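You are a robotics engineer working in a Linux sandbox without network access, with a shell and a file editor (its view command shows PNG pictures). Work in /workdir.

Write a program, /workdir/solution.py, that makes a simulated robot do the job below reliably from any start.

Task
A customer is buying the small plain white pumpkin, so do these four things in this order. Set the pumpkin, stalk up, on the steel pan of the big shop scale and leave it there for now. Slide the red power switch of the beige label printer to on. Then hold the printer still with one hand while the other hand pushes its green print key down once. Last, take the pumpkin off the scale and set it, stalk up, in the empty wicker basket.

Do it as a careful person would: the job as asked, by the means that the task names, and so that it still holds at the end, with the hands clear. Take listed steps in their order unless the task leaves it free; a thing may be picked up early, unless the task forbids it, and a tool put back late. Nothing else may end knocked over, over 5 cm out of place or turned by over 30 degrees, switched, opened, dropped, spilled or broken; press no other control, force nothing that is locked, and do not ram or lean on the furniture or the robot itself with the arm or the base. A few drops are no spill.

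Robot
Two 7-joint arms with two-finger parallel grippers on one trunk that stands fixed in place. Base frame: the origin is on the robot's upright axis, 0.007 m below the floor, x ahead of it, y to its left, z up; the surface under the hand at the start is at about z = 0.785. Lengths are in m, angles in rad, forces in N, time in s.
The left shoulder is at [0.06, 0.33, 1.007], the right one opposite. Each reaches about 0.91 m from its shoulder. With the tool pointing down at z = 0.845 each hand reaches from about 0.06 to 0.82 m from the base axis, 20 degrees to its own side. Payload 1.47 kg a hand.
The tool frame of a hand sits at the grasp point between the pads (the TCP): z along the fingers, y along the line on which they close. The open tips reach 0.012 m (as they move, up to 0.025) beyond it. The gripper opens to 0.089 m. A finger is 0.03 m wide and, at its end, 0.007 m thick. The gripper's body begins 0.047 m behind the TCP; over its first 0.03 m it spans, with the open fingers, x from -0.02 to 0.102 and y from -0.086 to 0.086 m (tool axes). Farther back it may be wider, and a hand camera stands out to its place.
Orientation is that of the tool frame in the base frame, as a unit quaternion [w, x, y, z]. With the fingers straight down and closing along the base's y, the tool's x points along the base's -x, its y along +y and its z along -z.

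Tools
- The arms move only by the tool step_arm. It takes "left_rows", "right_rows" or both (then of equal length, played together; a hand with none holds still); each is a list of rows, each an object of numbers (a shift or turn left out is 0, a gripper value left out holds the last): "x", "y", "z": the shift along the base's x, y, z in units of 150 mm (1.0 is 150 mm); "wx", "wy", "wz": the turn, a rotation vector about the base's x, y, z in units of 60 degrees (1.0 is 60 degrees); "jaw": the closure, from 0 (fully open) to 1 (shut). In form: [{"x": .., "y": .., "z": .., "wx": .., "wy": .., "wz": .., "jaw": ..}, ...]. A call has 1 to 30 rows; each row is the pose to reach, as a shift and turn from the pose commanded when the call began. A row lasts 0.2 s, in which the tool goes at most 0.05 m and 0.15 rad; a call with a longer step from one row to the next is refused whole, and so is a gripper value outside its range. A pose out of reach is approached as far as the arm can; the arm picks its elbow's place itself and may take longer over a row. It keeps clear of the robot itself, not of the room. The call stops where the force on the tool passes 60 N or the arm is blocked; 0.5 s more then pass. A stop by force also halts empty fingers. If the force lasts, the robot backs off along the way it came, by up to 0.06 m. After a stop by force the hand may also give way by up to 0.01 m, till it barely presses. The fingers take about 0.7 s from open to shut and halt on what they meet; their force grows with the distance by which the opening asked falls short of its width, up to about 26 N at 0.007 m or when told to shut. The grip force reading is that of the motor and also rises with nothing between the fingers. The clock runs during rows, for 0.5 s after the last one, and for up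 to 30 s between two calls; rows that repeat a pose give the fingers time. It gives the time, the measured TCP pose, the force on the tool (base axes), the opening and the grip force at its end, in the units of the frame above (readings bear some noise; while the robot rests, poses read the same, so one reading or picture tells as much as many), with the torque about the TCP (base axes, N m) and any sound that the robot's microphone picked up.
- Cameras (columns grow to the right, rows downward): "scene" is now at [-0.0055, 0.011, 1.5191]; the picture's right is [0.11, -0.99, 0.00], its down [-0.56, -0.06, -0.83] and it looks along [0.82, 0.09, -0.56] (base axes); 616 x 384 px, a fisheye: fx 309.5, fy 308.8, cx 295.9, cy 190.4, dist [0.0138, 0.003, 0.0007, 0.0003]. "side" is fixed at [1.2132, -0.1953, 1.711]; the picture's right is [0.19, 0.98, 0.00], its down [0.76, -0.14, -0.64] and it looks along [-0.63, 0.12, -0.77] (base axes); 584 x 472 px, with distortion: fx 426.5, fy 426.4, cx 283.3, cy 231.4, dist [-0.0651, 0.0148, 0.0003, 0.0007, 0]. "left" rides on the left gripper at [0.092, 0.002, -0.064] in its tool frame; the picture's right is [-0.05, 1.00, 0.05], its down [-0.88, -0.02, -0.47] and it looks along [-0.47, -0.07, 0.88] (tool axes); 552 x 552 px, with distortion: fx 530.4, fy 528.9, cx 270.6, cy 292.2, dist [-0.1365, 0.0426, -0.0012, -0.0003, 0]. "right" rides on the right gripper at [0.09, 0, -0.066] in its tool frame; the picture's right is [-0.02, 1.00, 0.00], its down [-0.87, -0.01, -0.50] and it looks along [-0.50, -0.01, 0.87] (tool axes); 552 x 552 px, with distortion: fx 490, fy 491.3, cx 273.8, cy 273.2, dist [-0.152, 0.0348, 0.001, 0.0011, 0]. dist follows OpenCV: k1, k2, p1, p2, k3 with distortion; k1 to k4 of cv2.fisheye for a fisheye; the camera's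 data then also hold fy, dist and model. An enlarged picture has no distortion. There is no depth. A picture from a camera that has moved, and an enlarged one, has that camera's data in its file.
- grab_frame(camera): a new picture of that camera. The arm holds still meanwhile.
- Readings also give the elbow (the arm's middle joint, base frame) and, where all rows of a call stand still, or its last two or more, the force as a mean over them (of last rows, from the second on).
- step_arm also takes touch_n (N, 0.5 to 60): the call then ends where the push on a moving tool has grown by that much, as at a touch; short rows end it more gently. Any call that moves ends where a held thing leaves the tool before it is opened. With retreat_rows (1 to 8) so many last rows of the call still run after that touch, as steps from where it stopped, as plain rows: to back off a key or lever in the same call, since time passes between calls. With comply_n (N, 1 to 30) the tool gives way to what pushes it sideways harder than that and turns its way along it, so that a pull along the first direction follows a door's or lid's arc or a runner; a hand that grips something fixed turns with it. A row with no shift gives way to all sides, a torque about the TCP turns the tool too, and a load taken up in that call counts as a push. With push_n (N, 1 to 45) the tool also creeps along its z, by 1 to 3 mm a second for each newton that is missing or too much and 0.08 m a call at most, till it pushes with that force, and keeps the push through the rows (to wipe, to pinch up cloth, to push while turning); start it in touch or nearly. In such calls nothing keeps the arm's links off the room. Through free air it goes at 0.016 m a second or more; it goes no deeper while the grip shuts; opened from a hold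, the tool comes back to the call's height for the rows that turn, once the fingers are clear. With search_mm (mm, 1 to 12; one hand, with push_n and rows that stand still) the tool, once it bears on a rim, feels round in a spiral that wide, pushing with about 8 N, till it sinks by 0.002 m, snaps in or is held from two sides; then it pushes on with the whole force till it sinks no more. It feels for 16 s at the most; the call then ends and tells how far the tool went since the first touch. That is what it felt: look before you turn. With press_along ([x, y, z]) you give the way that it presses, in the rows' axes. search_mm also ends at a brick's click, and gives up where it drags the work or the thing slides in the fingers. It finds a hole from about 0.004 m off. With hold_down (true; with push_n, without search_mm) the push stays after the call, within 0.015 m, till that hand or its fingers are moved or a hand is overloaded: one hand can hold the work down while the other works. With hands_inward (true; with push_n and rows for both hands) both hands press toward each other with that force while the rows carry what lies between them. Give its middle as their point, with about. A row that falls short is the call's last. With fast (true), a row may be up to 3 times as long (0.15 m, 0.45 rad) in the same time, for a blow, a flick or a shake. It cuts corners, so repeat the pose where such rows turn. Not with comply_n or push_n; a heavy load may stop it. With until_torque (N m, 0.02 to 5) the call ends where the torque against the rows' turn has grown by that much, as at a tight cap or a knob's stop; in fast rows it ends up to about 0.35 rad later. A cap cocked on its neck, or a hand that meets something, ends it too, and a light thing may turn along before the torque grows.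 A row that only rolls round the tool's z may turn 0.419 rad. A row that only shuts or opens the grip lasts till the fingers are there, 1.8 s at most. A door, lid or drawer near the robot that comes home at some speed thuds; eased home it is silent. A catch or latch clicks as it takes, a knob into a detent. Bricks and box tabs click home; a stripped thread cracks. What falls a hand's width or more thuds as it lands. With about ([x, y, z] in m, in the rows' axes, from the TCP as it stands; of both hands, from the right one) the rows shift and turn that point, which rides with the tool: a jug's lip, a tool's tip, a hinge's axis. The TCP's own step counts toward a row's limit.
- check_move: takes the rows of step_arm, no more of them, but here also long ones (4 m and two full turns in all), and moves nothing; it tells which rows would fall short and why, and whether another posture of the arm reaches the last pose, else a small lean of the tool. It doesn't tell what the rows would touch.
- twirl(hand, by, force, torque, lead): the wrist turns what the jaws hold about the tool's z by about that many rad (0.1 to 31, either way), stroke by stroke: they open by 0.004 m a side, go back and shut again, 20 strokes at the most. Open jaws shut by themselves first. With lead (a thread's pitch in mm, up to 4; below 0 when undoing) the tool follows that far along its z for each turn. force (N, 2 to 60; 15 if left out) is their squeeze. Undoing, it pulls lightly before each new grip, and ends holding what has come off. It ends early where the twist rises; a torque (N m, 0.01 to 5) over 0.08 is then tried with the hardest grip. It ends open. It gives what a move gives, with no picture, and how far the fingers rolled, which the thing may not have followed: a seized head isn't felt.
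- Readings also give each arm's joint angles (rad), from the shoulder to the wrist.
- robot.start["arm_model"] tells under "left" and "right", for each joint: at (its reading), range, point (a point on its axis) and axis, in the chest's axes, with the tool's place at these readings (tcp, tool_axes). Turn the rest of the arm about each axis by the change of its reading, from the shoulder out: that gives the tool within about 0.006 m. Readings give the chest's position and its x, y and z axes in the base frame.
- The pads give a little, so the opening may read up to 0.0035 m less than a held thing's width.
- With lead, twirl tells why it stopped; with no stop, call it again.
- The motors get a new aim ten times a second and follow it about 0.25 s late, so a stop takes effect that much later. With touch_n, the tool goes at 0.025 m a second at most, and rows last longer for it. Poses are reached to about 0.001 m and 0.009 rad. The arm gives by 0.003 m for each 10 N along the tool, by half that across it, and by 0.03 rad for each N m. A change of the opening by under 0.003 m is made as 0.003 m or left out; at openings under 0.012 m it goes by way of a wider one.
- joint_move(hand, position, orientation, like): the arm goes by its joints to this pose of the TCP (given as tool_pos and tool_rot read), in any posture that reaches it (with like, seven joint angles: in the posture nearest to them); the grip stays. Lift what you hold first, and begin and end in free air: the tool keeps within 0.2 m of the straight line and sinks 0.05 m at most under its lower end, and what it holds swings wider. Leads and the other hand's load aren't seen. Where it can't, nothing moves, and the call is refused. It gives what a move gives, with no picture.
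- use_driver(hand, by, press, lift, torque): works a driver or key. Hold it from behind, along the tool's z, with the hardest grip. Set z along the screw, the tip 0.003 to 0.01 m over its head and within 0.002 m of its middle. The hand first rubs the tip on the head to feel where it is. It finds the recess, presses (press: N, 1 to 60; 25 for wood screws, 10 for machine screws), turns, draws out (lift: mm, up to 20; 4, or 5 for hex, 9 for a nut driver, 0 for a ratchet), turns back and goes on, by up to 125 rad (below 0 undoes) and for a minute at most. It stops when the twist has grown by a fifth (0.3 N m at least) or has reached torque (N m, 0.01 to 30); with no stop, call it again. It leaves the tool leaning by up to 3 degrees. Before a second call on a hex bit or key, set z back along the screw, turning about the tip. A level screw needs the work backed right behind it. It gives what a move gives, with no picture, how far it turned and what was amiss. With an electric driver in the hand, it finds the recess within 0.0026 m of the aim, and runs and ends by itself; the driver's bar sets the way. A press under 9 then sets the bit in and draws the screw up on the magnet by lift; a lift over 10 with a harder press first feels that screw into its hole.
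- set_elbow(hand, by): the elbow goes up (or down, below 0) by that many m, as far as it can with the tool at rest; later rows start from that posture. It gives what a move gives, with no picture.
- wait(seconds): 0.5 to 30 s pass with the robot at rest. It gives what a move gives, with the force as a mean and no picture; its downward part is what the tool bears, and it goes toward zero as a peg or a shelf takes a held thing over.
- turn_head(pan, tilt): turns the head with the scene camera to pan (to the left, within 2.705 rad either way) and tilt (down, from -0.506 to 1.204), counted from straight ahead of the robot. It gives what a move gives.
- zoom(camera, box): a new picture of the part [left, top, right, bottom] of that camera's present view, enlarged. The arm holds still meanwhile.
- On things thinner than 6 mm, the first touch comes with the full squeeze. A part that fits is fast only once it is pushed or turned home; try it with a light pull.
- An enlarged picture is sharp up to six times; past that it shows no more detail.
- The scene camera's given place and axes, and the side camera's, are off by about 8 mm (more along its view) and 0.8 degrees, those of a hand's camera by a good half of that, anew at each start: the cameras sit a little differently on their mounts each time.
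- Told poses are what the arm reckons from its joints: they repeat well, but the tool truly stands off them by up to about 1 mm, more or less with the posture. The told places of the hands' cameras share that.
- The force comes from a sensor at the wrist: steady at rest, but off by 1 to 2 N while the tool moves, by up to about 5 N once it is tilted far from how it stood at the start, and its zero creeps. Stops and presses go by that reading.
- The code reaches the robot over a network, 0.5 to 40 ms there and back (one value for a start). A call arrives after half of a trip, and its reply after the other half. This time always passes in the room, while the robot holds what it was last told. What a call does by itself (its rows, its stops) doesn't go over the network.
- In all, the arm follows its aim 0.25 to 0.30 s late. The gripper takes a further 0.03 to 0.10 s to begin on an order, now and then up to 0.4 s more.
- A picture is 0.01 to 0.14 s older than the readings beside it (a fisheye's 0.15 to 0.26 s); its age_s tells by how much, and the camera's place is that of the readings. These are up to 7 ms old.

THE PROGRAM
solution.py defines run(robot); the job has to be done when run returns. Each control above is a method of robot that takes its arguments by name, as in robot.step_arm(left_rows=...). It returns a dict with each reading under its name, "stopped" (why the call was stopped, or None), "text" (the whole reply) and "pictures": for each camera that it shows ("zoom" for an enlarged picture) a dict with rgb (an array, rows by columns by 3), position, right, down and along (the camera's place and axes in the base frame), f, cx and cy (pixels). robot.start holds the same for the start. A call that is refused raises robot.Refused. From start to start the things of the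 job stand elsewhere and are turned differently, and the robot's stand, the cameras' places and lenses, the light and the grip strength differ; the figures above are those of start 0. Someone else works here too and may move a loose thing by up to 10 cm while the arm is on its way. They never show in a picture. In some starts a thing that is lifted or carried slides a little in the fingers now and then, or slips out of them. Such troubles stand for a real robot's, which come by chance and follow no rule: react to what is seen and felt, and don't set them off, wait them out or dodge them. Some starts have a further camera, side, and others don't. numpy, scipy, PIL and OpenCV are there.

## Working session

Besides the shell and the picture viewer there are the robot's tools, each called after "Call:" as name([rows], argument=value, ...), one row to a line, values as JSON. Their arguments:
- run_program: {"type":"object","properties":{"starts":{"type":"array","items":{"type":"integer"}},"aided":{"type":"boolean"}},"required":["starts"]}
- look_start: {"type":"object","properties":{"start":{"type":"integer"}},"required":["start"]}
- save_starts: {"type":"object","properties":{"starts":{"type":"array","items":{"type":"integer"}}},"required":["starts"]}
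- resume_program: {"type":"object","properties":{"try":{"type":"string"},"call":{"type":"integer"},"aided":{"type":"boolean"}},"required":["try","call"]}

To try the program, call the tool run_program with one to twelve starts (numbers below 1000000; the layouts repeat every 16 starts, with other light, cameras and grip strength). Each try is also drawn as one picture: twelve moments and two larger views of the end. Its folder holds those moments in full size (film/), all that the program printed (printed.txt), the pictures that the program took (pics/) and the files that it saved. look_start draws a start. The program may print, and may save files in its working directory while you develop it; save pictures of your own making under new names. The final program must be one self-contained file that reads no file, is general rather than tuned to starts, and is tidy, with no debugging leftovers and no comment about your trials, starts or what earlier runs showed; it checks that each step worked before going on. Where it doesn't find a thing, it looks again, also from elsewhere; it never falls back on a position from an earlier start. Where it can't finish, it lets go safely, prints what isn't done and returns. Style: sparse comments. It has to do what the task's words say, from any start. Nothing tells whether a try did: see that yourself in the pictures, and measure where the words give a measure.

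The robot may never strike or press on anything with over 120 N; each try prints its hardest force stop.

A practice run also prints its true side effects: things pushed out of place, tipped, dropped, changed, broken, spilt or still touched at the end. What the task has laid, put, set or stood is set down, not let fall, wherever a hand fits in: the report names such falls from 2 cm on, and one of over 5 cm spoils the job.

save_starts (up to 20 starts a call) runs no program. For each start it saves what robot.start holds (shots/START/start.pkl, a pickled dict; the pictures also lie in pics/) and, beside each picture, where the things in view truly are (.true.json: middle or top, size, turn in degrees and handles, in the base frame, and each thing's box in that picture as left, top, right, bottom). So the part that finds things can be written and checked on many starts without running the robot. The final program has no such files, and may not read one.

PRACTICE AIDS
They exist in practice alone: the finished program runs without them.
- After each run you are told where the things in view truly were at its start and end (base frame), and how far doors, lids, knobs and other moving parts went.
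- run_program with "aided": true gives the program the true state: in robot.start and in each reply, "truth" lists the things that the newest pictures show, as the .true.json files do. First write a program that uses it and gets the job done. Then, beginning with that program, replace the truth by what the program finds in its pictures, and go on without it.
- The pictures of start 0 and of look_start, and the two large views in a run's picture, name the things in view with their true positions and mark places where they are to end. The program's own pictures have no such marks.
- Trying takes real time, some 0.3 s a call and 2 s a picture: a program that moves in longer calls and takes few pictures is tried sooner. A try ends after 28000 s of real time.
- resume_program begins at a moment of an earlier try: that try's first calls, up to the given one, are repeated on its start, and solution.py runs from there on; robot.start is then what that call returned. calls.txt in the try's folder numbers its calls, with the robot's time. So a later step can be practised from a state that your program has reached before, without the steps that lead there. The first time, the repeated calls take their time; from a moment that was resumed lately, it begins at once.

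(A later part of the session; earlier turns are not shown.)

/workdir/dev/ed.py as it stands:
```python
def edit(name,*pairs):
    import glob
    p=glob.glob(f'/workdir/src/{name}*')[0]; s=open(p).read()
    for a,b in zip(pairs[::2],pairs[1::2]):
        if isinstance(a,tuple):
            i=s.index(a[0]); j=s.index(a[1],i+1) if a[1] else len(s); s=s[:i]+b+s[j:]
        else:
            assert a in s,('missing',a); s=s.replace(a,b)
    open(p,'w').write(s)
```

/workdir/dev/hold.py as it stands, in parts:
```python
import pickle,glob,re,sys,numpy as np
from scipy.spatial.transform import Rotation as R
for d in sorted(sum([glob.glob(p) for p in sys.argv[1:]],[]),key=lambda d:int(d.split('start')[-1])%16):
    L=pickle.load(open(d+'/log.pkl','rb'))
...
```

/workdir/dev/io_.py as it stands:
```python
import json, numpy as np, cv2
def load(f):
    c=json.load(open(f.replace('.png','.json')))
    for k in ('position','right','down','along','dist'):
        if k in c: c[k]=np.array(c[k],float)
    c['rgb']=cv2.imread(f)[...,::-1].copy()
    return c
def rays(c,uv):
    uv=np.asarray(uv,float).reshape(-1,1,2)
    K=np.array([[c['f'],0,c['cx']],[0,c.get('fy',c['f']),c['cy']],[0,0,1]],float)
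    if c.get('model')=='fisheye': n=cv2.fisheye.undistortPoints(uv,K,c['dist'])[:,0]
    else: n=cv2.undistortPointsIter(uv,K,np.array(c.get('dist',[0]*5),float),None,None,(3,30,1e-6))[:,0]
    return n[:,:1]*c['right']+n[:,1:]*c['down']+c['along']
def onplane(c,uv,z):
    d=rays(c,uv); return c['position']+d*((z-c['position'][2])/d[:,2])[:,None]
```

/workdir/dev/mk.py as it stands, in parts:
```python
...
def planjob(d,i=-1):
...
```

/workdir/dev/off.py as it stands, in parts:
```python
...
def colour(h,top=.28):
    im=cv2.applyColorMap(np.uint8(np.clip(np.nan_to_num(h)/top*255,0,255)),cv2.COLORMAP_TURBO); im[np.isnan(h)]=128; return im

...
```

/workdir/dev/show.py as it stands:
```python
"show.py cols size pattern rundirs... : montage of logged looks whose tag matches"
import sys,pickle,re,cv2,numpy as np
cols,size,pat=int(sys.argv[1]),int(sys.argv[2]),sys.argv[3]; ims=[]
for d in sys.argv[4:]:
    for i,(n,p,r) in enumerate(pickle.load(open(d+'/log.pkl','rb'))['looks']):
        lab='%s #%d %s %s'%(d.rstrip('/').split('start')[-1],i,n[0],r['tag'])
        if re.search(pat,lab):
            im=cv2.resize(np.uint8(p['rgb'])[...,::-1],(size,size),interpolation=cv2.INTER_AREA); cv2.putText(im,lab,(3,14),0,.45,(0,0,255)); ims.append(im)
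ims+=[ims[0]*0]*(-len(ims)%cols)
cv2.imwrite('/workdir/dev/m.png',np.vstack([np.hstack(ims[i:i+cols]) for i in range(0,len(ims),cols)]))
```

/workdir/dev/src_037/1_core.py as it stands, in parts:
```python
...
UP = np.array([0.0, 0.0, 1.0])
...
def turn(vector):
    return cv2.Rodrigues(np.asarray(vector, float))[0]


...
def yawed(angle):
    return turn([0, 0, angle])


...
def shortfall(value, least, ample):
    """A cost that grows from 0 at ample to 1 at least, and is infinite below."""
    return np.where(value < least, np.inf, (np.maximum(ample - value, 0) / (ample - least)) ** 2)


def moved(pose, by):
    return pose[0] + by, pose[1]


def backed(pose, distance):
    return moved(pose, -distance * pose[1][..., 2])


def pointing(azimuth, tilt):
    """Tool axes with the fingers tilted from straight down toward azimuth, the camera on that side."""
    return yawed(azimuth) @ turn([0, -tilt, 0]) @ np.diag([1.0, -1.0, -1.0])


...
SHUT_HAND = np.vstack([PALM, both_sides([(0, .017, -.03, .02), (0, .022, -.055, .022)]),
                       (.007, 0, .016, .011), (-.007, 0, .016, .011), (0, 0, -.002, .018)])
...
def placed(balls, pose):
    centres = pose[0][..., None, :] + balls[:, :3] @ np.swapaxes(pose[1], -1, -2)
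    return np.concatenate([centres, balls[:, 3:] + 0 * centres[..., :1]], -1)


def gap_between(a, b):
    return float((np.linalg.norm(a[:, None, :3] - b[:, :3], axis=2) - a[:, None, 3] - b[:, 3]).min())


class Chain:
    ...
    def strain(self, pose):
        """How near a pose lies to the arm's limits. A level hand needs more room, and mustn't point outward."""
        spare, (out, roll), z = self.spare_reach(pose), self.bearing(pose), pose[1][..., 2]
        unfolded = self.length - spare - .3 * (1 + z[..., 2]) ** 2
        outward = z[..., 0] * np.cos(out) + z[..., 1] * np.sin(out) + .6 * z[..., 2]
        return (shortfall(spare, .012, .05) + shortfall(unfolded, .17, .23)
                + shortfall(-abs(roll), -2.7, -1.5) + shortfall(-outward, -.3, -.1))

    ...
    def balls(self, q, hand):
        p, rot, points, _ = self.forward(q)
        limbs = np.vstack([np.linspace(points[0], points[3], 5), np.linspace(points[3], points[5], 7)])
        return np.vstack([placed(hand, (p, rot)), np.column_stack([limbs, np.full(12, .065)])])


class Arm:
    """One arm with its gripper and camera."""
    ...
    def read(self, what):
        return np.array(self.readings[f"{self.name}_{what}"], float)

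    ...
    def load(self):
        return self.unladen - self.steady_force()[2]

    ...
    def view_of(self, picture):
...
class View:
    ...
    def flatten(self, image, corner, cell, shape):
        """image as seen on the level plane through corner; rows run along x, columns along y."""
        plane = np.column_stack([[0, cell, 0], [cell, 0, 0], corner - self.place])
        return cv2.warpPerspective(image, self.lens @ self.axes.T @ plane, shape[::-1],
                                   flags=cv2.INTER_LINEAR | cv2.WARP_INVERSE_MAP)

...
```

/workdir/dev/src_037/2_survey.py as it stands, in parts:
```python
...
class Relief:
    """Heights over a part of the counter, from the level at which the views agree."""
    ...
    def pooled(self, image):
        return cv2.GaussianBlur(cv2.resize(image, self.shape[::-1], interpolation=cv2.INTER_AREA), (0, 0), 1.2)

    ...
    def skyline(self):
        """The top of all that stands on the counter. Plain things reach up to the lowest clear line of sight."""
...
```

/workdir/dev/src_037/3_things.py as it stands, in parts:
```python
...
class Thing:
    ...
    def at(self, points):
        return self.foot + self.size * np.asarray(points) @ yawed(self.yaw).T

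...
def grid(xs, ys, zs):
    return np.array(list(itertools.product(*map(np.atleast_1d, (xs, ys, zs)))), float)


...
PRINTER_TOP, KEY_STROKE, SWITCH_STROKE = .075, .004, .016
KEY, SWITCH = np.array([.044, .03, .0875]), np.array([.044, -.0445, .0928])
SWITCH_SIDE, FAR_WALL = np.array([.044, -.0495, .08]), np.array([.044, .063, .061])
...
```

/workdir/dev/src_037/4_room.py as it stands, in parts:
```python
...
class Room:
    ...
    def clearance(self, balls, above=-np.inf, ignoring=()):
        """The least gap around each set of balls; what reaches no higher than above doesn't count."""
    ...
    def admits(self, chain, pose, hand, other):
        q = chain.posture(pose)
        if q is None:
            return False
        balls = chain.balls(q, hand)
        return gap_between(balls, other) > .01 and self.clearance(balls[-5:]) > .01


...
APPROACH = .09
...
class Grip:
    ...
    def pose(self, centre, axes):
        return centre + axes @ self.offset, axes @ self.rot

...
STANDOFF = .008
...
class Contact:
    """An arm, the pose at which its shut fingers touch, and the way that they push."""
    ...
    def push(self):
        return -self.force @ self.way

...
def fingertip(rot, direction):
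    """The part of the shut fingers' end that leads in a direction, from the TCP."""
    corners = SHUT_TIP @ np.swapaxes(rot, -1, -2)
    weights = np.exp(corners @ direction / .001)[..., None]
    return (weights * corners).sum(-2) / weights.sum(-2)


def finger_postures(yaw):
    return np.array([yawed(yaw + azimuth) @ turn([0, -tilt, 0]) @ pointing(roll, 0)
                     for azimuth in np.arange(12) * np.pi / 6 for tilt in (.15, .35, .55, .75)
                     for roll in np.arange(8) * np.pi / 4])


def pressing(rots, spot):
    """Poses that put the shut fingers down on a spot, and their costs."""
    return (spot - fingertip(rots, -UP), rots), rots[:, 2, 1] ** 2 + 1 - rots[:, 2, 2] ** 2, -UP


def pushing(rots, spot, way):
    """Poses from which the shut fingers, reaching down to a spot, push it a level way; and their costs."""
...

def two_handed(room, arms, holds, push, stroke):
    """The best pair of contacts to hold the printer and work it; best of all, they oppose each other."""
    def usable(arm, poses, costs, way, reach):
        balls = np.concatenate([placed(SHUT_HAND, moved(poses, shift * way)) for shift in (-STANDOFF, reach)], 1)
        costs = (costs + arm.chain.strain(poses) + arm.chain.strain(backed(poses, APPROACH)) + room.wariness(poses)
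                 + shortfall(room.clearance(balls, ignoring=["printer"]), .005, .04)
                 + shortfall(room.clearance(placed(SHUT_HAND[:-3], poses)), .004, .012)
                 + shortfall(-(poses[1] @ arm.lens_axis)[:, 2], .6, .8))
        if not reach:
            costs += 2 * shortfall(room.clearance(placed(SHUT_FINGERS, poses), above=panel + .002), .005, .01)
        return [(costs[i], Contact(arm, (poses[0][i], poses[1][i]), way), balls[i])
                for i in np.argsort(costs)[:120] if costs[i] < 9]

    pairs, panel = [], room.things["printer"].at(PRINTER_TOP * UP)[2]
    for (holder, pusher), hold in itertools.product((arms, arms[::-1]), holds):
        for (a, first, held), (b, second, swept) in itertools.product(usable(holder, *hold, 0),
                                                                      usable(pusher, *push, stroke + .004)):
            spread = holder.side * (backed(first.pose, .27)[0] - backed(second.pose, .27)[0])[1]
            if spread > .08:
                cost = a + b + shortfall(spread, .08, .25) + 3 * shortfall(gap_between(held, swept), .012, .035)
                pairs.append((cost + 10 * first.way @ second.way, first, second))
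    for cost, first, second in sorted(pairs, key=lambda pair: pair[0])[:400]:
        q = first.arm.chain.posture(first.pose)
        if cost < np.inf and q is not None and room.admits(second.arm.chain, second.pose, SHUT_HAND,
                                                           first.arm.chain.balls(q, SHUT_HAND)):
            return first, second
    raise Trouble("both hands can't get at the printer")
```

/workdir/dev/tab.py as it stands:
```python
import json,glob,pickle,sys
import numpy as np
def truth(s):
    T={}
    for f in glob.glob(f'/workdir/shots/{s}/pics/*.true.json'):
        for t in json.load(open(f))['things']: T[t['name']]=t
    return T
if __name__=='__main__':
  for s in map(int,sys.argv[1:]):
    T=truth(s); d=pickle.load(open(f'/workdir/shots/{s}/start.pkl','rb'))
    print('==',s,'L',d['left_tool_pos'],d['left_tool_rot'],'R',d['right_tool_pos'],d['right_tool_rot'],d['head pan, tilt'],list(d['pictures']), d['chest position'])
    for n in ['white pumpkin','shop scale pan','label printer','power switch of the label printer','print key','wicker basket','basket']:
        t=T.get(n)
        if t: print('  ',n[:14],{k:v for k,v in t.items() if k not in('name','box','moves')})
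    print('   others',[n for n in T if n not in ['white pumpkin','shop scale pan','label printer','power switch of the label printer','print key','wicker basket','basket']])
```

```bash
cd /workdir && cat dev/mk.py && cat > dev/t50.py <<'E'
exec(open('/workdir/dev/mk.py').read())
src=open('/workdir/src/4_room.py').read()
exec(src[src.index('def two_handed'):].replace('return first, second','return first, second, cost'))
seen=set()
for d in sorted(glob.glob('runs/03[67]_*'),key=lambda d:int(d.split('start')[-1])%16):
    k=int(d.split('start')[-1])%16
    if k in seen: continue
    seen.add(k)
    job=planjob(d,-1); printer=job.things['printer']; rots=finger_postures(printer.yaw); out=[]
    for w in (0,3,30):
        holds=[pressing(rots, spot) for spot in printer.at(grid(.011, (-.015, -.04), PRINTER_TOP))]
        holds=[(p,c+w*abs(rots[:,2,1]),way) for p,c,way in holds]
        try:
            a,b,c=two_handed(job.room,job.arms,holds,pressing(rots,printer.at(KEY)),KEY_STROKE*printer.size)
            g=gap_between(placed(SHUT_HAND,a.pose),placed(SHUT_HAND,b.pose))
            out.append(' '.join('%s t%2.0f y%3.0f x%3.0f'%(x.arm.name[0],np.degrees(np.arccos(-x.pose[1][2,2])),np.degrees(np.arcsin(x.pose[1][2,1])),np.degrees(np.arcsin(x.pose[1][2,0]))) for x in (a,b))+' c%.2f g%.3f'%(c-10,g))
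        except Trouble: out.append('none')
    print('%2d'%k,' | '.join(out))
E
time python3 dev/t50.py
```

```text
from off import *
import off
def mkjob(d):
    "Job after its survey, from a run's log (or from the old survey runs)"
    f=d+'/room.pkl'
    J=Job.__new__(Job); J.jammed=[]; J.printed=False
    if '/008_' in d or '/009_' in d:
        arms,T,z,R=cached(d)
    else:
        arms,T=offline(d); L=pickle.load(open(d+'/log.pkl','rb')); z=L['counter']
        for a,m in zip(arms,L['mounts']): a.mount[:]=m
        R=None if os.path.exists(f) else Relief([v for a in arms for v in a.views[1:10]],z,(.1,-.84),(1.06,.84))
    J.arms=arms; J.readings=arms[0].readings
    if not os.path.exists(f):
        off.survey=lambda arms:R
        J.look_around(); D=dict(J.room.__dict__); D['things']={k:dict(t.__dict__) for k,t in J.things.items()}; D['free']=np.float16(D['free'])
        pickle.dump(D,open(f,'wb'))
    D=pickle.load(open(f,'rb')); D['things']={k:mkthing(k,t) for k,t in D['things'].items()}; D['free']=np.float64(D['free'])
    J.room=Room.__new__(Room); J.room.__dict__.update(D); J.things=J.room.things
    return J,T
def desc(arm,pose):
    z=pose[1][:,2]; return '%s tilt%2d roll%4.1f sp%.3f'%(arm.name[0],np.degrees(np.arccos(-z[2])),arm.chain.bearing(pose)[1],arm.chain.spare_reach(pose))
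def planjob(d,i=-1):
    "Job as it stood at the i-th plan() of a traced run"
    L=pickle.load(open(d+'/log.pkl','rb')); D,rd,jam=L['plans'][i]
    J=Job.__new__(Job); J.jammed=jam; J.readings=rd; J.arms=[]
    for n,(lp,la) in zip(('right','left'),L['lenses']):
        a=Arm.__new__(Arm); a.name,a.readings,a.side,a.lens_place,a.lens_axis=n,rd,1 if n=='left' else -1,lp,la
        a.chain=Chain(rd['arm_model'][n],np.array(rd['chest position'])); J.arms.append(a)
    J.room=Room.__new__(Room); J.room.__dict__.update(D)
    J.things=J.room.things={k:mkthing(k,t) for k,t in D['things'].items()}
    J.room.cut_out({}); return J

def mkthing(k,t):
    a=[t[n] for n in ('foot','yaw','size','fit')]
    if k!='pumpkin': return Thing(*a)
    return Pumpkin(*a,axes=t['axes'] if 'axes' in t else yawed(t['yaw'])@(turn(np.radians([6.5,-5.1,1.9]))@turn([0,np.pi,0]) if t.get('face')=='STALK_DOWN' else np.eye(3)))
 0 r t32 y 22 x 22 l t20 y 20 x  0 c0.72 g0.040 | r t 9 y  0 x -9 l t32 y 22 x 22 c0.94 g0.032 | r t 9 y  0 x -9 l t32 y 22 x 22 c0.94 g0.032
 1 r t32 y 22 x 22 l t20 y 20 x  0 c1.07 g0.034 | r t43 y  0 x 43 l t32 y 22 x 22 c1.11 g0.030 | r t43 y  0 x 43 l t32 y 22 x 22 c1.11 g0.030
 2 l t43 y 29 x 29 r t 9 y  0 x -9 c1.97 g0.029 | l t43 y  0 x 43 r t43 y-43 x -0 c2.53 g0.029 | l t43 y  0 x 43 r t43 y-43 x -0 c2.53 g0.029
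 3 l t43 y 29 x 29 r t 9 y  0 x  9 c1.49 g0.030 | l t43 y  0 x 43 r t32 y-32 x -0 c1.80 g0.030 | l t43 y  0 x 43 r t32 y-32 x -0 c1.80 g0.030
 4 l t32 y 22 x 22 r t20 y 20 x  0 c1.20 g0.031 | l t43 y  0 x 43 r t32 y-22 x 22 c1.86 g0.032 | l t43 y  0 x 43 r t32 y-22 x 22 c1.86 g0.032
 5 r t20 y-20 x -0 l t32 y-22 x 22 c1.20 g0.032 | r t20 y  0 x-20 l t32 y-22 x 22 c1.56 g0.032 | r t20 y  0 x-20 l t32 y-22 x 22 c1.56 g0.032
 6 l t32 y 22 x 22 r t20 y 20 x  0 c0.74 g0.039 | l t 9 y  0 x -9 r t32 y 22 x 22 c0.86 g0.032 | l t 9 y  0 x -9 r t32 y 22 x 22 c0.86 g0.032
 7 l t43 y 29 x 29 r t 9 y  9 x  0 c0.90 g0.042 | l t43 y  0 x 43 r t20 y 20 x  0 c2.10 g0.024 | l t43 y  0 x 43 r t20 y 20 x  0 c2.10 g0.024
 8 r t43 y  0 x 43 l t32 y 22 x 22 c1.21 g0.031 | r t43 y  0 x 43 l t32 y 22 x 22 c1.21 g0.031 | r t43 y  0 x 43 l t32 y 22 x 22 c1.21 g0.031
 9 r t43 y  0 x 43 l t32 y 22 x 22 c1.00 g0.040 | r t43 y  0 x 43 l t32 y 22 x 22 c1.00 g0.040 | r t43 y  0 x 43 l t32 y 22 x 22 c1.00 g0.040
10 l t43 y 29 x 29 r t 9 y -6 x  6 c1.05 g0.034 | l t43 y  0 x 43 r t32 y-22 x 22 c1.43 g0.028 | l t43 y  0 x 43 r t32 y-22 x 22 c1.43 g0.028
11 l t32 y 22 x 22 r t20 y-14 x 14 c1.09 g0.034 | l t43 y  0 x 43 r t32 y 22 x 22 c1.85 g0.032 | l t43 y  0 x 43 r t32 y 22 x 22 c1.85 g0.032
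12 l t32 y 22 x 22 r t20 y-20 x -0 c1.27 g0.031 | l t20 y 14 x 14 r t20 y-20 x -0 c2.30 g0.024 | l t43 y  0 x 43 r t32 y-22 x 22 c3.77 g0.030
13 r t20 y  0 x-20 l t32 y 22 x 22 c0.95 g0.032 | r t20 y  0 x-20 l t32 y 22 x 22 c0.95 g0.032 | r t20 y  0 x-20 l t32 y 22 x 22 c0.95 g0.032
14 r t 9 y  0 x -9 l t32 y 22 x 22 c0.59 g0.033 | r t 9 y  0 x -9 l t32 y 22 x 22 c0.59 g0.033 | r t 9 y  0 x -9 l t32 y 22 x 22 c0.59 g0.033
15 r t20 y-20 x -0 l t20 y 20 x  0 c0.70 g0.032 | r t 9 y -9 x -0 l t32 y-22 x 22 c1.39 g0.031 | l t20 y  0 x-20 r t32 y 22 x 22 c1.55 g0.035
real	0m33.798s
user	0m33.558s
sys	0m0.569s
```

```bash
cd /workdir && cat > dev/t51.py <<'E'
exec(open('/workdir/dev/mk.py').read())
src=open('/workdir/src/4_room.py').read()
exec(src[src.index('def two_handed'):].replace('return first, second','return first, second, cost'))
def fp(yaw,n,tilts):
    return np.array([yawed(yaw + azimuth) @ turn([0, -tilt, 0]) @ pointing(roll, 0)
                     for azimuth in np.arange(n) * 2*np.pi / n for tilt in tilts
                     for roll in np.arange(8) * np.pi / 4])
seen=set()
for d in sorted(glob.glob('runs/03[67]_*'),key=lambda d:int(d.split('start')[-1])%16):
    k=int(d.split('start')[-1])%16
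    if k in seen: continue
    seen.add(k)
    job=planjob(d,-1); printer=job.things['printer']; out=[]
    for rots in (finger_postures(printer.yaw),fp(printer.yaw,16,(.15,.3,.45,.6,.75))):
        t0=time.time()
        holds=[pressing(rots, spot) for spot in printer.at(grid(.011, (-.015, -.04), PRINTER_TOP))]
        holds=[(p,c+20*abs(rots[:,2,1]),way) for p,c,way in holds]
        try:
            a,b,c=two_handed(job.room,job.arms,holds,pressing(rots,printer.at(KEY)),KEY_STROKE*printer.size)
            g=gap_between(placed(SHUT_HAND,a.pose),placed(SHUT_HAND,b.pose))
            out.append(' '.join('%s t%2.0f y%3.0f x%3.0f s%.1f'%(x.arm.name[0],np.degrees(np.arccos(-x.pose[1][2,2])),np.degrees(np.arcsin(x.pose[1][2,1])),np.degrees(np.arcsin(x.pose[1][2,0])),x.arm.chain.strain(x.pose)+x.arm.chain.strain(backed(x.pose,APPROACH))) for x in (a,b))+' c%.2f g%.3f %.1fs'%(c-10,g,time.time()-t0))
        except Trouble: out.append('none')
    print('%2d'%k,' | '.join(out))
E
time python3 dev/t51.py
```

```text
 0 r t 9 y  0 x -9 s0.3 l t32 y 22 x 22 s0.0 c0.94 g0.032 0.7s | r t17 y  0 x-17 s0.2 l t17 y 17 x  0 s0.0 c1.09 g0.031 1.1s
 1 r t43 y  0 x 43 s0.0 l t32 y 22 x 22 s0.0 c1.11 g0.030 0.5s | r t17 y  0 x-17 s0.1 l t17 y 17 x  0 s0.0 c1.82 g0.024 0.8s
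 2 l t43 y  0 x 43 s0.1 r t43 y-43 x -0 s0.0 c2.53 g0.029 0.4s | l t26 y  0 x-26 s1.4 r t17 y-12 x-12 s0.3 c3.55 g0.027 0.7s
 3 l t43 y  0 x 43 s0.0 r t32 y-32 x -0 s0.0 c1.80 g0.030 0.5s | l t43 y  0 x 43 s0.0 r t26 y-26 x -0 s0.0 c3.48 g0.015 0.7s
 4 l t43 y  0 x 43 s0.7 r t32 y-22 x 22 s0.0 c1.86 g0.032 0.5s | l t17 y  0 x-17 s0.6 r t17 y 17 x  0 s0.0 c2.88 g0.023 0.7s
 5 r t20 y  0 x-20 s0.0 l t32 y-22 x 22 s0.0 c1.56 g0.032 0.5s | r t17 y  0 x-17 s0.0 l t17 y 17 x  0 s0.0 c2.06 g0.024 0.7s
 6 l t 9 y  0 x -9 s0.0 r t32 y 22 x 22 s0.0 c0.86 g0.032 0.6s | l t17 y  0 x-17 s0.0 r t17 y-17 x -0 s0.0 c1.51 g0.030 0.9s
 7 l t43 y  0 x 43 s0.0 r t20 y 20 x  0 s0.3 c2.10 g0.024 0.5s | l t17 y  0 x-17 s0.3 r t17 y-17 x -0 s0.1 c2.13 g0.027 0.8s
 8 r t43 y  0 x 43 s0.2 l t32 y 22 x 22 s0.0 c1.21 g0.031 0.5s | r t17 y  0 x-17 s0.8 l t17 y 17 x  0 s0.0 c2.20 g0.025 0.8s
 9 r t43 y  0 x 43 s0.0 l t32 y 22 x 22 s0.0 c1.00 g0.040 0.5s | r t43 y  0 x 43 s0.0 l t17 y 17 x  0 s0.0 c2.32 g0.022 0.7s
10 l t43 y  0 x 43 s0.0 r t32 y-22 x 22 s0.2 c1.43 g0.028 0.4s | l t17 y  0 x-17 s0.8 r t17 y-17 x -0 s0.0 c3.41 g0.025 0.7s
11 l t43 y  0 x 43 s0.1 r t32 y 22 x 22 s0.0 c1.85 g0.032 0.5s | l t43 y  0 x 43 s0.1 r t17 y-17 x -0 s0.0 c4.03 g0.017 0.9s
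12 l t43 y  0 x 43 s0.6 r t32 y-22 x 22 s0.0 c3.77 g0.030 0.4s | l t17 y  0 x-17 s1.3 r t17 y-17 x -0 s0.0 c5.11 g0.026 0.7s
13 r t20 y  0 x-20 s0.0 l t32 y 22 x 22 s0.0 c0.95 g0.032 0.5s | r t17 y  0 x-17 s0.1 l t17 y 17 x  0 s0.0 c1.35 g0.024 0.8s
14 r t 9 y  0 x -9 s0.0 l t32 y 22 x 22 s0.0 c0.59 g0.033 0.6s | r t17 y  0 x-17 s0.0 l t17 y 17 x  0 s0.0 c0.85 g0.031 1.1s
15 l t20 y  0 x-20 s0.0 r t32 y 22 x 22 s0.0 c1.55 g0.035 0.5s | l t17 y  0 x-17 s0.0 r t26 y  0 x 26 s0.0 c2.90 g0.021 0.8s
real	0m29.166s
user	0m29.082s
sys	0m0.430s
```

```bash
cd /workdir/dev && python3 - <<'E'
from ed import edit
edit('1', """    return float((np.linalg.norm(a[:, None, :3] - b[:, :3], axis=2) - a[:, None, 3] - b[:, 3]).min())
""", """    reach = (cdist(a[:, :3], b[..., :3].reshape(-1, 3)) - a[:, 3:]).min(0)
    return (reach.reshape(b.shape[:-1]) - b[..., 3]).min(-1)
""", "from scipy.spatial.transform import Rotation\n", "from scipy.spatial.distance import cdist\nfrom scipy.spatial.transform import Rotation\n")
edit('4', """        return [(costs[i], Contact(arm, (poses[0][i], poses[1][i]), way), balls[i])
                for i in np.argsort(costs)[:120] if costs[i] < 9]
""", """        good, outward = costs < 9, arm.side * backed(poses, .27)[0][:, 1]
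        contacts = [Contact(arm, pose, way) for pose in zip(poses[0][good], poses[1][good])]
        return contacts, costs[good], balls[good], outward[good]
""", """        for (a, first, held), (b, second, swept) in itertools.product(usable(holder, *hold, 0),
                                                                      usable(pusher, *push, stroke + .004)):
            spread = holder.side * (backed(first.pose, .27)[0] - backed(second.pose, .27)[0])[1]
            if spread > .08:
                cost = a + b + shortfall(spread, .08, .25) + 3 * shortfall(gap_between(held, swept), .012, .035)
                pairs.append((cost + 10 * first.way @ second.way, first, second))
""", """        seconds, own, swept, outward = usable(pusher, *push, stroke + .004)
        for first, cost, held, out in zip(*usable(holder, *hold, 0)):
            costs = (cost + own + 10 * hold[2] @ push[2] + shortfall(out + outward, .08, .25)
                     + 3 * shortfall(gap_between(held, swept), .012, .035))
            pairs += [(costs[i], first, seconds[i]) for i in np.flatnonzero(costs < np.inf)]
""", """        if cost < np.inf and q is not None and room.admits(second.arm.chain, second.pose, SHUT_HAND,
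                                                           first.arm.chain.balls(q, SHUT_HAND)):
""", """        if q is not None and room.admits(second.arm.chain, second.pose, SHUT_HAND, first.arm.chain.balls(q, SHUT_HAND)):
""", "    for cost, first, second in sorted(pairs", "    for _, first, second in sorted(pairs",
'''def pressing(rots, spot):
    """Poses that put the shut fingers down on a spot, and their costs."""
    return (spot - fingertip(rots, -UP), rots), rots[:, 2, 1] ** 2 + 1 - rots[:, 2, 2] ** 2, -UP
''','''def pressing(rots, spot, evenly=1):
    """Poses that put the shut fingers down on a spot, and their costs; evenly favours bearing on both fingers."""
    return (spot - fingertip(rots, -UP), rots), evenly * rots[:, 2, 1] ** 2 + 1 - rots[:, 2, 2] ** 2, -UP
''')
E
cd /workdir; time python3 dev/t51.py
```

```text
 0 r t 9 y  0 x -9 s0.3 l t32 y 22 x 22 s0.0 c-1.83 g0.032 0.3s | r t43 y  0 x 43 s0.0 l t26 y 26 x  0 s0.0 c-6.23 g0.035 0.7s
 1 r t43 y  0 x 43 s0.0 l t32 y 22 x 22 s0.0 c-1.32 g0.030 0.3s | r t43 y  0 x 43 s0.0 l t34 y 24 x 24 s0.0 c-3.04 g0.033 0.5s
 2 l t43 y  0 x 43 s0.1 r t43 y-43 x -0 s0.0 c-3.76 g0.029 0.2s | l t43 y  0 x 43 s0.1 r t34 y-34 x -0 s0.3 c-1.42 g0.030 0.5s
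 3 l t43 y  0 x 43 s0.0 r t32 y-32 x -0 s0.0 c-3.00 g0.030 0.2s | l t43 y  0 x 43 s0.0 r t34 y-34 x -0 s0.1 c-1.25 g0.036 0.5s
 4 l t43 y  0 x 43 s0.7 r t32 y-22 x 22 s0.0 c-1.84 g0.032 0.3s | l t43 y  0 x 43 s0.7 r t34 y 24 x 24 s0.1 c-1.90 g0.036 0.6s
 5 r t20 y  0 x-20 s0.0 l t32 y-22 x 22 s0.0 c-1.34 g0.032 0.3s | r t17 y  0 x-17 s0.0 l t34 y-24 x 24 s0.0 c-1.01 g0.031 0.6s
 6 l t 9 y  0 x -9 s0.0 r t32 y 22 x 22 s0.0 c-1.18 g0.032 0.3s | l t 9 y  0 x -9 s0.0 r t34 y 24 x 24 s0.0 c-5.58 g0.033 0.7s
 7 l t43 y  0 x 43 s0.0 r t32 y-32 x -0 s0.7 c-3.24 g0.035 0.3s | l t43 y  0 x 43 s0.0 r t26 y 26 x  0 s0.4 c-4.75 g0.032 0.6s
 8 r t43 y  0 x 43 s0.2 l t32 y 22 x 22 s0.0 c-1.41 g0.031 0.3s | r t43 y  0 x 43 s0.2 l t34 y 24 x 24 s0.0 c-3.20 g0.034 0.6s
 9 r t43 y  0 x 43 s0.0 l t32 y 22 x 22 s0.0 c-4.36 g0.040 0.3s | r t43 y  0 x 43 s0.0 l t34 y 24 x 24 s0.0 c-1.82 g0.037 0.7s
10 l t43 y  0 x 43 s0.0 r t32 y-32 x -0 s0.0 c-3.01 g0.036 0.2s | l t43 y  0 x 43 s0.0 r t26 y-26 x -0 s0.0 c-1.86 g0.028 0.5s
11 l t43 y  0 x 43 s0.1 r t32 y 22 x 22 s0.0 c-2.17 g0.032 0.3s | l t43 y  0 x 43 s0.1 r t34 y 24 x 24 s0.0 c-2.03 g0.035 0.6s
12 l t32 y  0 x 32 s0.7 r t43 y-43 x -0 s0.0 c-3.19 g0.029 0.3s | l t34 y  0 x 34 s0.2 r t43 y-29 x 29 s0.0 c-2.16 g0.027 0.5s
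13 r t20 y  0 x-20 s0.0 l t32 y 22 x 22 s0.0 c-1.33 g0.032 0.3s | r t17 y  0 x-17 s0.1 l t34 y 24 x 24 s0.0 c-1.00 g0.034 0.5s
14 r t 9 y  0 x -9 s0.0 l t32 y 22 x 22 s0.0 c-1.89 g0.033 0.3s | r t 9 y  0 x -9 s0.0 l t34 y 24 x 24 s0.0 c-6.38 g0.034 0.7s
15 r t 9 y  0 x -9 s0.0 l t32 y 32 x  0 s0.0 c-1.88 g0.034 0.3s | l t17 y  0 x-17 s0.0 r t43 y 29 x 29 s0.1 c-6.35 g0.034 0.8s
real	0m22.427s
user	0m22.016s
sys	0m0.575s
```

```bash
cd /workdir/dev && python3 - <<'E'
from ed import edit
edit('4', '''def pressing(rots, spot, evenly=1):
    """Poses that put the shut fingers down on a spot, and their costs; evenly favours bearing on both fingers."""
    return (spot - fingertip(rots, -UP), rots), evenly * rots[:, 2, 1] ** 2 + 1 - rots[:, 2, 2] ** 2, -UP
''','''def pressing(rots, spot, one_finger_cost=0):
    """Poses that put the shut fingers down on a spot, and their costs."""
    costs = one_finger_cost * (abs(rots[:, 2, 1]) > .01) + rots[:, 2, 1] ** 2 + 1 - rots[:, 2, 2] ** 2
    return (spot - fingertip(rots, -UP), rots), costs, -UP
''')
edit('5', "holds = [pressing(rots, spot) for spot in", "holds = [pressing(rots, spot, 3) for spot in")
E
cd /workdir; cat > dev/t52.py <<'E'
exec(open('/workdir/dev/mk.py').read())
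src=open('/workdir/src/4_room.py').read()
exec(src[src.index('def two_handed'):].replace('return first, second','return first, second, _'))
new=two_handed
src=open('/workdir/dev/src_037/4_room.py').read()
exec(src[src.index('def two_handed'):].replace('return first, second','return first, second, cost'))
def d_(r,base):
    a,b,c=r; g=gap_between(placed(SHUT_HAND,a.pose),placed(SHUT_HAND,b.pose))
    return ' '.join('%s t%2.0f y%3.0f x%3.0f'%(x.arm.name[0],np.degrees(np.arccos(-x.pose[1][2,2])),np.degrees(np.arcsin(x.pose[1][2,1])),np.degrees(np.arcsin(x.pose[1][2,0]))) for x in (a,b))+' c%.2f g%.3f'%(c-base,g)
seen=set()
for d in sorted(glob.glob('runs/03[67]_*'),key=lambda d:int(d.split('start')[-1])%16):
    k=int(d.split('start')[-1])%16
    if k in seen: continue
    seen.add(k)
    job=planjob(d,-1); printer=job.things['printer']; out=[]; rots=finger_postures(printer.yaw)
    holds=[pressing(rots, spot,3) for spot in printer.at(grid(.011, (-.015, -.04), PRINTER_TOP))]
    out.append(d_(new(job.room,job.arms,holds,pressing(rots,printer.at(KEY)),KEY_STROKE*printer.size),10))
    way=yawed(printer.yaw)[:, 1]
    holds = [pushing(rots, printer.at(FAR_WALL), -way), pressing(rots, printer.at((.011, .015, PRINTER_TOP)))]
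    for f in (two_handed,new): out.append(d_(f(job.room,job.arms,holds,pushing(rots, printer.at(SWITCH_SIDE), way),SWITCH_STROKE * printer.size),-10))
    print('%2d'%k,' | '.join(out))
E
python3 dev/t52.py; dev/build.sh dev/trace.py
```

```text
 0 r t 9 y  0 x -9 l t32 y 22 x 22 c0.94 g0.032 | l t32 y-22 x 22 r t20 y 20 x  0 c11.77 g0.048 | l t32 y-22 x 22 r t20 y 20 x  0 c11.77 g0.048
 1 r t43 y  0 x 43 l t32 y 22 x 22 c1.11 g0.030 | l t 9 y  9 x  0 r t20 y-20 x -0 c0.88 g0.068 | l t 9 y  9 x  0 r t20 y-20 x -0 c0.88 g0.068
 2 l t43 y  0 x 43 r t43 y-43 x -0 c2.53 g0.029 | r t20 y 20 x  0 l t20 y 20 x  0 c0.61 g0.075 | r t20 y 20 x  0 l t20 y 20 x  0 c0.61 g0.075
 3 l t43 y  0 x 43 r t32 y-32 x -0 c1.80 g0.030 | r t 9 y  0 x -9 l t20 y 20 x  0 c0.37 g0.055 | r t 9 y  0 x -9 l t20 y 20 x  0 c0.37 g0.055
 4 l t43 y  0 x 43 r t32 y-22 x 22 c1.86 g0.032 | r t20 y-20 x -0 l t 9 y  9 x  0 c0.14 g0.069 | r t20 y-20 x -0 l t 9 y  9 x  0 c0.14 g0.069
 5 r t20 y  0 x-20 l t32 y-22 x 22 c1.56 g0.032 | l t20 y  0 x 20 r t20 y-20 x -0 c0.25 g0.054 | l t20 y  0 x 20 r t20 y-20 x -0 c0.25 g0.054
 6 l t 9 y  0 x -9 r t32 y 22 x 22 c0.86 g0.032 | r t 9 y -9 x -0 l t 9 y  9 x  0 c0.12 g0.060 | r t 9 y -9 x -0 l t 9 y  9 x  0 c0.12 g0.060
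 7 l t43 y  0 x 43 r t32 y-32 x -0 c2.03 g0.035 | r t 9 y  0 x -9 l t20 y 20 x  0 c0.31 g0.064 | r t 9 y  0 x -9 l t20 y 20 x  0 c0.31 g0.064
 8 r t43 y  0 x 43 l t32 y 22 x 22 c1.21 g0.031 | l t20 y-20 x -0 r t20 y-20 x -0 c1.38 g0.075 | l t20 y-20 x -0 r t20 y-20 x -0 c1.38 g0.075
 9 r t43 y  0 x 43 l t32 y 22 x 22 c1.00 g0.040 | l t 9 y  9 x  0 r t20 y  0 x 20 c0.23 g0.056 | l t 9 y  9 x  0 r t20 y  0 x 20 c0.23 g0.056
10 l t43 y  0 x 43 r t32 y-32 x -0 c1.35 g0.036 | r t 9 y -9 x -0 l t20 y 20 x  0 c0.14 g0.067 | r t 9 y -9 x -0 l t20 y 20 x  0 c0.14 g0.067
11 l t43 y  0 x 43 r t32 y 22 x 22 c1.85 g0.032 | r t20 y-20 x -0 l t 9 y  0 x  9 c0.26 g0.060 | r t20 y-20 x -0 l t 9 y  0 x  9 c0.26 g0.060
12 l t32 y  0 x 32 r t43 y-43 x -0 c3.30 g0.029 | r t20 y-20 x -0 l t 9 y -9 x -0 c0.21 g0.070 | r t20 y-20 x -0 l t 9 y -9 x -0 c0.21 g0.070
13 r t20 y  0 x-20 l t32 y 22 x 22 c0.95 g0.032 | l t 9 y  9 x  0 r t20 y-20 x -0 c0.14 g0.068 | l t 9 y  9 x  0 r t20 y-20 x -0 c0.14 g0.068
14 r t 9 y  0 x -9 l t32 y 22 x 22 c0.59 g0.033 | l t 9 y -9 x -0 r t20 y-20 x -0 c0.16 g0.080 | l t 9 y -9 x -0 r t20 y-20 x -0 c0.16 g0.080
15 r t 9 y  0 x -9 l t32 y 32 x  0 c1.49 g0.034 | r t20 y  0 x 20 l t20 y 20 x  0 c0.30 g0.064 | r t20 y  0 x 20 l t20 y 20 x  0 c0.30 g0.064
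1628 solution.py
```

```bash
cd /workdir; cat > dev/t53.py <<'E'
exec(open('/workdir/dev/mk.py').read())
for d in sys.argv[1:]:
    job=planjob(d,-1); room=job.room; printer=job.things['printer']; rots=finger_postures(printer.yaw)
    way=yawed(printer.yaw)[:, 1]
    holds = [pushing(rots, printer.at(FAR_WALL), -way), pressing(rots, printer.at((.011, .015, PRINTER_TOP)))]
    for c,reach in zip(two_handed(job.room,job.arms,holds,pushing(rots, printer.at(SWITCH_SIDE), way),SWITCH_STROKE * printer.size),(0,.02)):
        p=c.pose; arm=c.arm
        balls = np.concatenate([placed(SHUT_HAND, moved(p, shift * c.way)) for shift in (-STANDOFF, reach)], 0)
        print(d,arm.name,'strain',arm.chain.strain(p),arm.chain.strain(backed(p,APPROACH)),'clear %.3f %.3f'%(room.clearance(balls, ignoring=["printer"]),room.clearance(placed(SHUT_HAND[:-3], p))), 'balked',len(room.balked))
E
python3 dev/t53.py runs/036_start120416 runs/032_start48
```

```text
runs/036_start120416 left strain 0.0 0.0 clear 0.033 0.007 balked 0
runs/036_start120416 right strain 0.09740685072286619 0.0884625614899097 clear 0.081 0.024 balked 0Traceback (most recent call last):
  File "/workdir/dev/t53.py", line 6, in <module>
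    for c,reach in zip(two_handed(job.room,job.arms,holds,pushing(rots, printer.at(SWITCH_SIDE), way),SWITCH_STROKE * printer.size),(0,.02)):
                       ~~~~~~~~~~^^^^^^^^^^^^^^^^^^^^^^^^^^^^^^^^^^^^^^^^^^^^^^^^^^^^^^^^^^^^^^^^^^^^^^^^^^^^^^^^^^^^^^^^^^^^^^^^^^
  File "<string>", line 1106, in two_handed
  File "<string>", line 1094, in usable
  File "<string>", line 889, in wariness
AttributeError: 'Room' object has no attribute 'balked'
```

View /workdir/runs/036_start120416/sky.png

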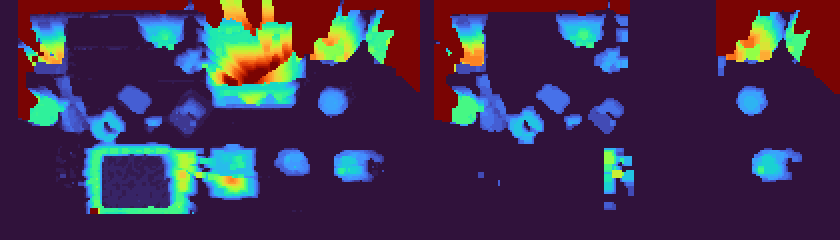

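```bash
cd /workdir; python3 dev/show.py 3 420 '#(4|5|6|11|13|16) ' runs/036_start120416; cp dev/m.png dev/m1.png; python3 - <<'E'
import glob,cv2,numpy as np
ims=[]
for d in sorted(glob.glob('/workdir/runs/03[4-7]_*')):
    try: im=cv2.imread(d+'/sky.png')[:,420:]
    except Exception: continue
    im=cv2.resize(im,(280,160)); cv2.putText(im,d[-15:].split('_')[-1][5:]+' L%d'%(int(d.split('start')[-1])%16),(3,155),0,.4,(255,255,255)); ims.append(im)
ims+=[ims[0]*0]*(-len(ims)%6)
cv2.imwrite('/workdir/dev/m.png',np.vstack([np.hstack(ims[i:i+6]) for i in range(0,len(ims),6)]))
E
```

```text
[ WARN:0@0.008] global loadsave.cpp:275 findDecoder imread_('/workdir/runs/034_start269441/sky.png'): can't open/read file: check file path/integrity
```

View /workdir/dev/m1.png

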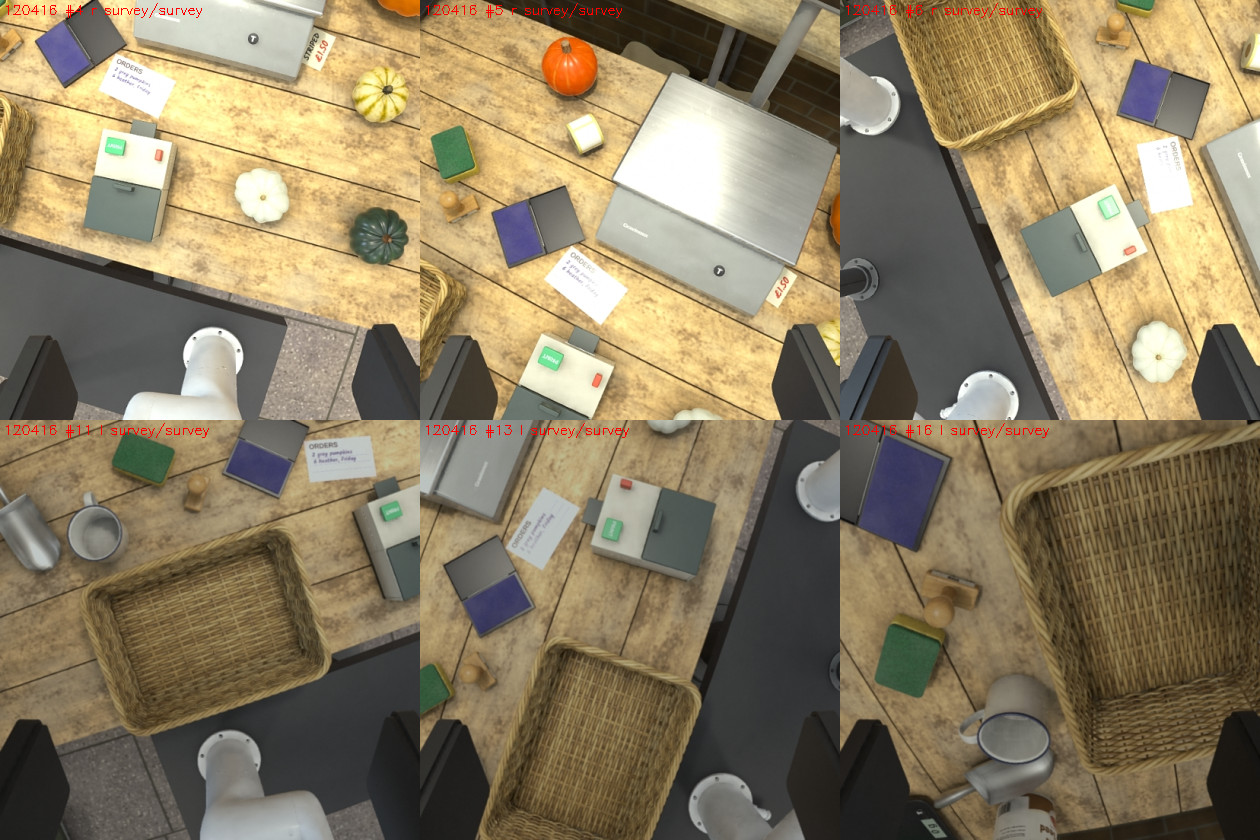

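View /workdir/dev/m.png

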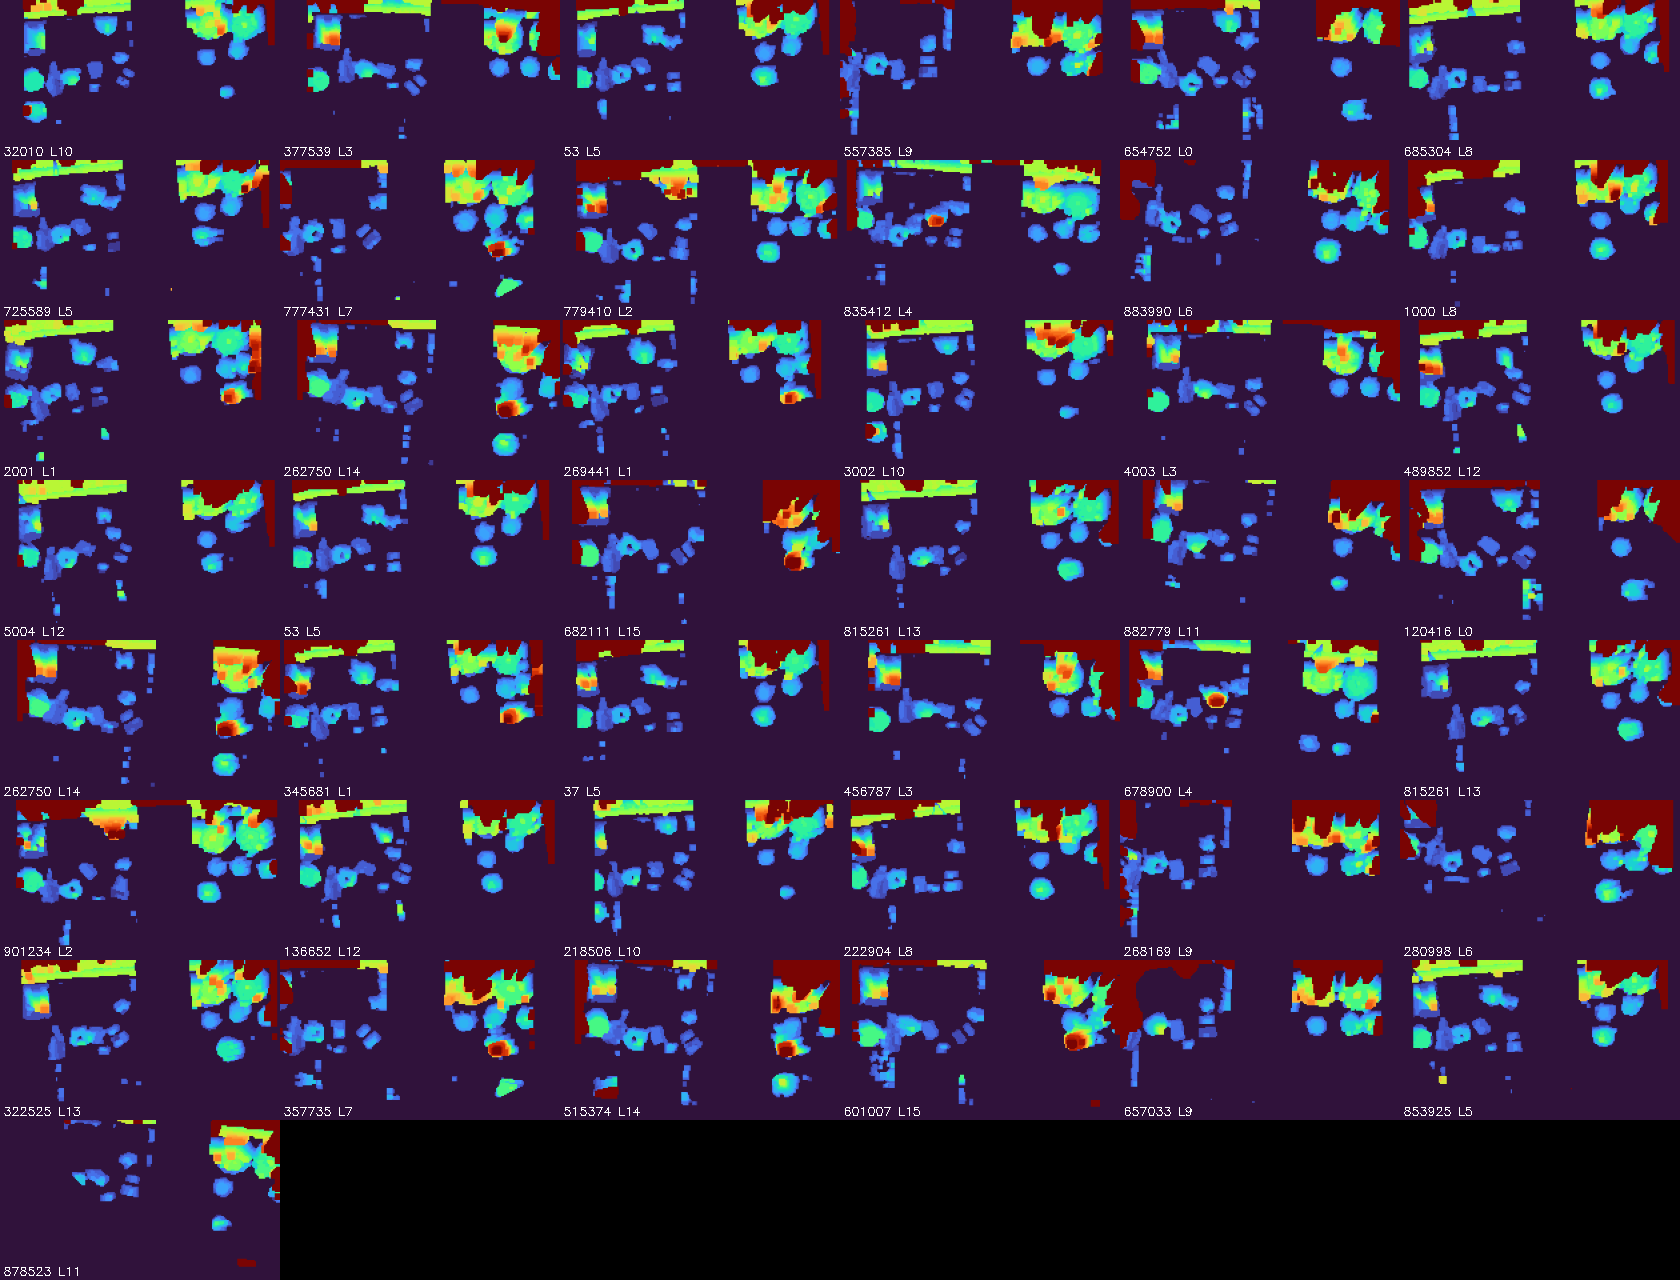

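```bash
cd /workdir
cat > dev/sky.py <<'E'
exec(open('/workdir/dev/off.py').read().split('SURVEYS=')[0])
def relief_of(d):
    L=pickle.load(open(d+'/log.pkl','rb'))
    arms={n:Arm(None,n,dict(L['start'])) for n in ('right','left')}
    for a,m in zip(arms.values(),L['mounts']): a.mount[:]=m
    views=[]
    for n,pic,r in [l for l in L['looks'] if l[2]['tag']=='survey/survey'][:18]:
        arms[n].readings.update(r); views.append(arms[n].view_of(pic))
    f=d+'/relief.pkl'
    if not os.path.exists(f):
        D=dict(Relief(views,L['counter'],(.1,-.84),(1.06,.84)).__dict__); D.pop('views'); D['agreement']=np.float16(D['agreement']); pickle.dump(D,open(f,'wb'))
    R=Relief.__new__(Relief); R.__dict__.update(pickle.load(open(f,'rb'))); R.agreement=np.float32(R.agreement); R.views=views
    return R,L
E
cat > dev/t54.py <<'E'
exec(open('/workdir/dev/sky.py').read())
rows=[]
for d in sys.argv[1:]:
    R,L=relief_of(d); t0=time.time()
    flats=[v.flatten(v.detail,R.corner+[-R.CELL/4,-R.CELL/4,0],R.CELL/2,R.fine) for v in R.views]
    out=[]
    for sg,th in ((0,.6),(1.6,.5)):
        pool=lambda im:cv2.GaussianBlur(R.pooled(im),(0,0),sg) if sg else R.pooled(im)
        norms=[np.sqrt(pool(f*f)+.05) for f in flats]
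        n=sum(np.float32(pool(flats[i]*flats[j])/(norms[i]*norms[j])>th) for i,j in itertools.combinations(range(len(flats)),2))
        out.append(colour(n[::-1,::-1],8))
    print(time.time()-t0)
    rows.append(np.hstack([colour(R.skyline()[::-1,::-1,2]-R.corner[2],.3),colour(R.agreement[0][::-1,::-1],.72)]+out))
cv2.imwrite('/workdir/dev/m.png',np.vstack(rows))
E
time python3 dev/t54.py runs/036_start120416 runs/037_start878523 runs/037_start657033 runs/037_start601007
```

```text
0.2217724323272705
0.28000855445861816
0.2966465950012207
0.2574429512023926
real	0m20.863s
user	0m30.544s
sys	0m2.393s
```

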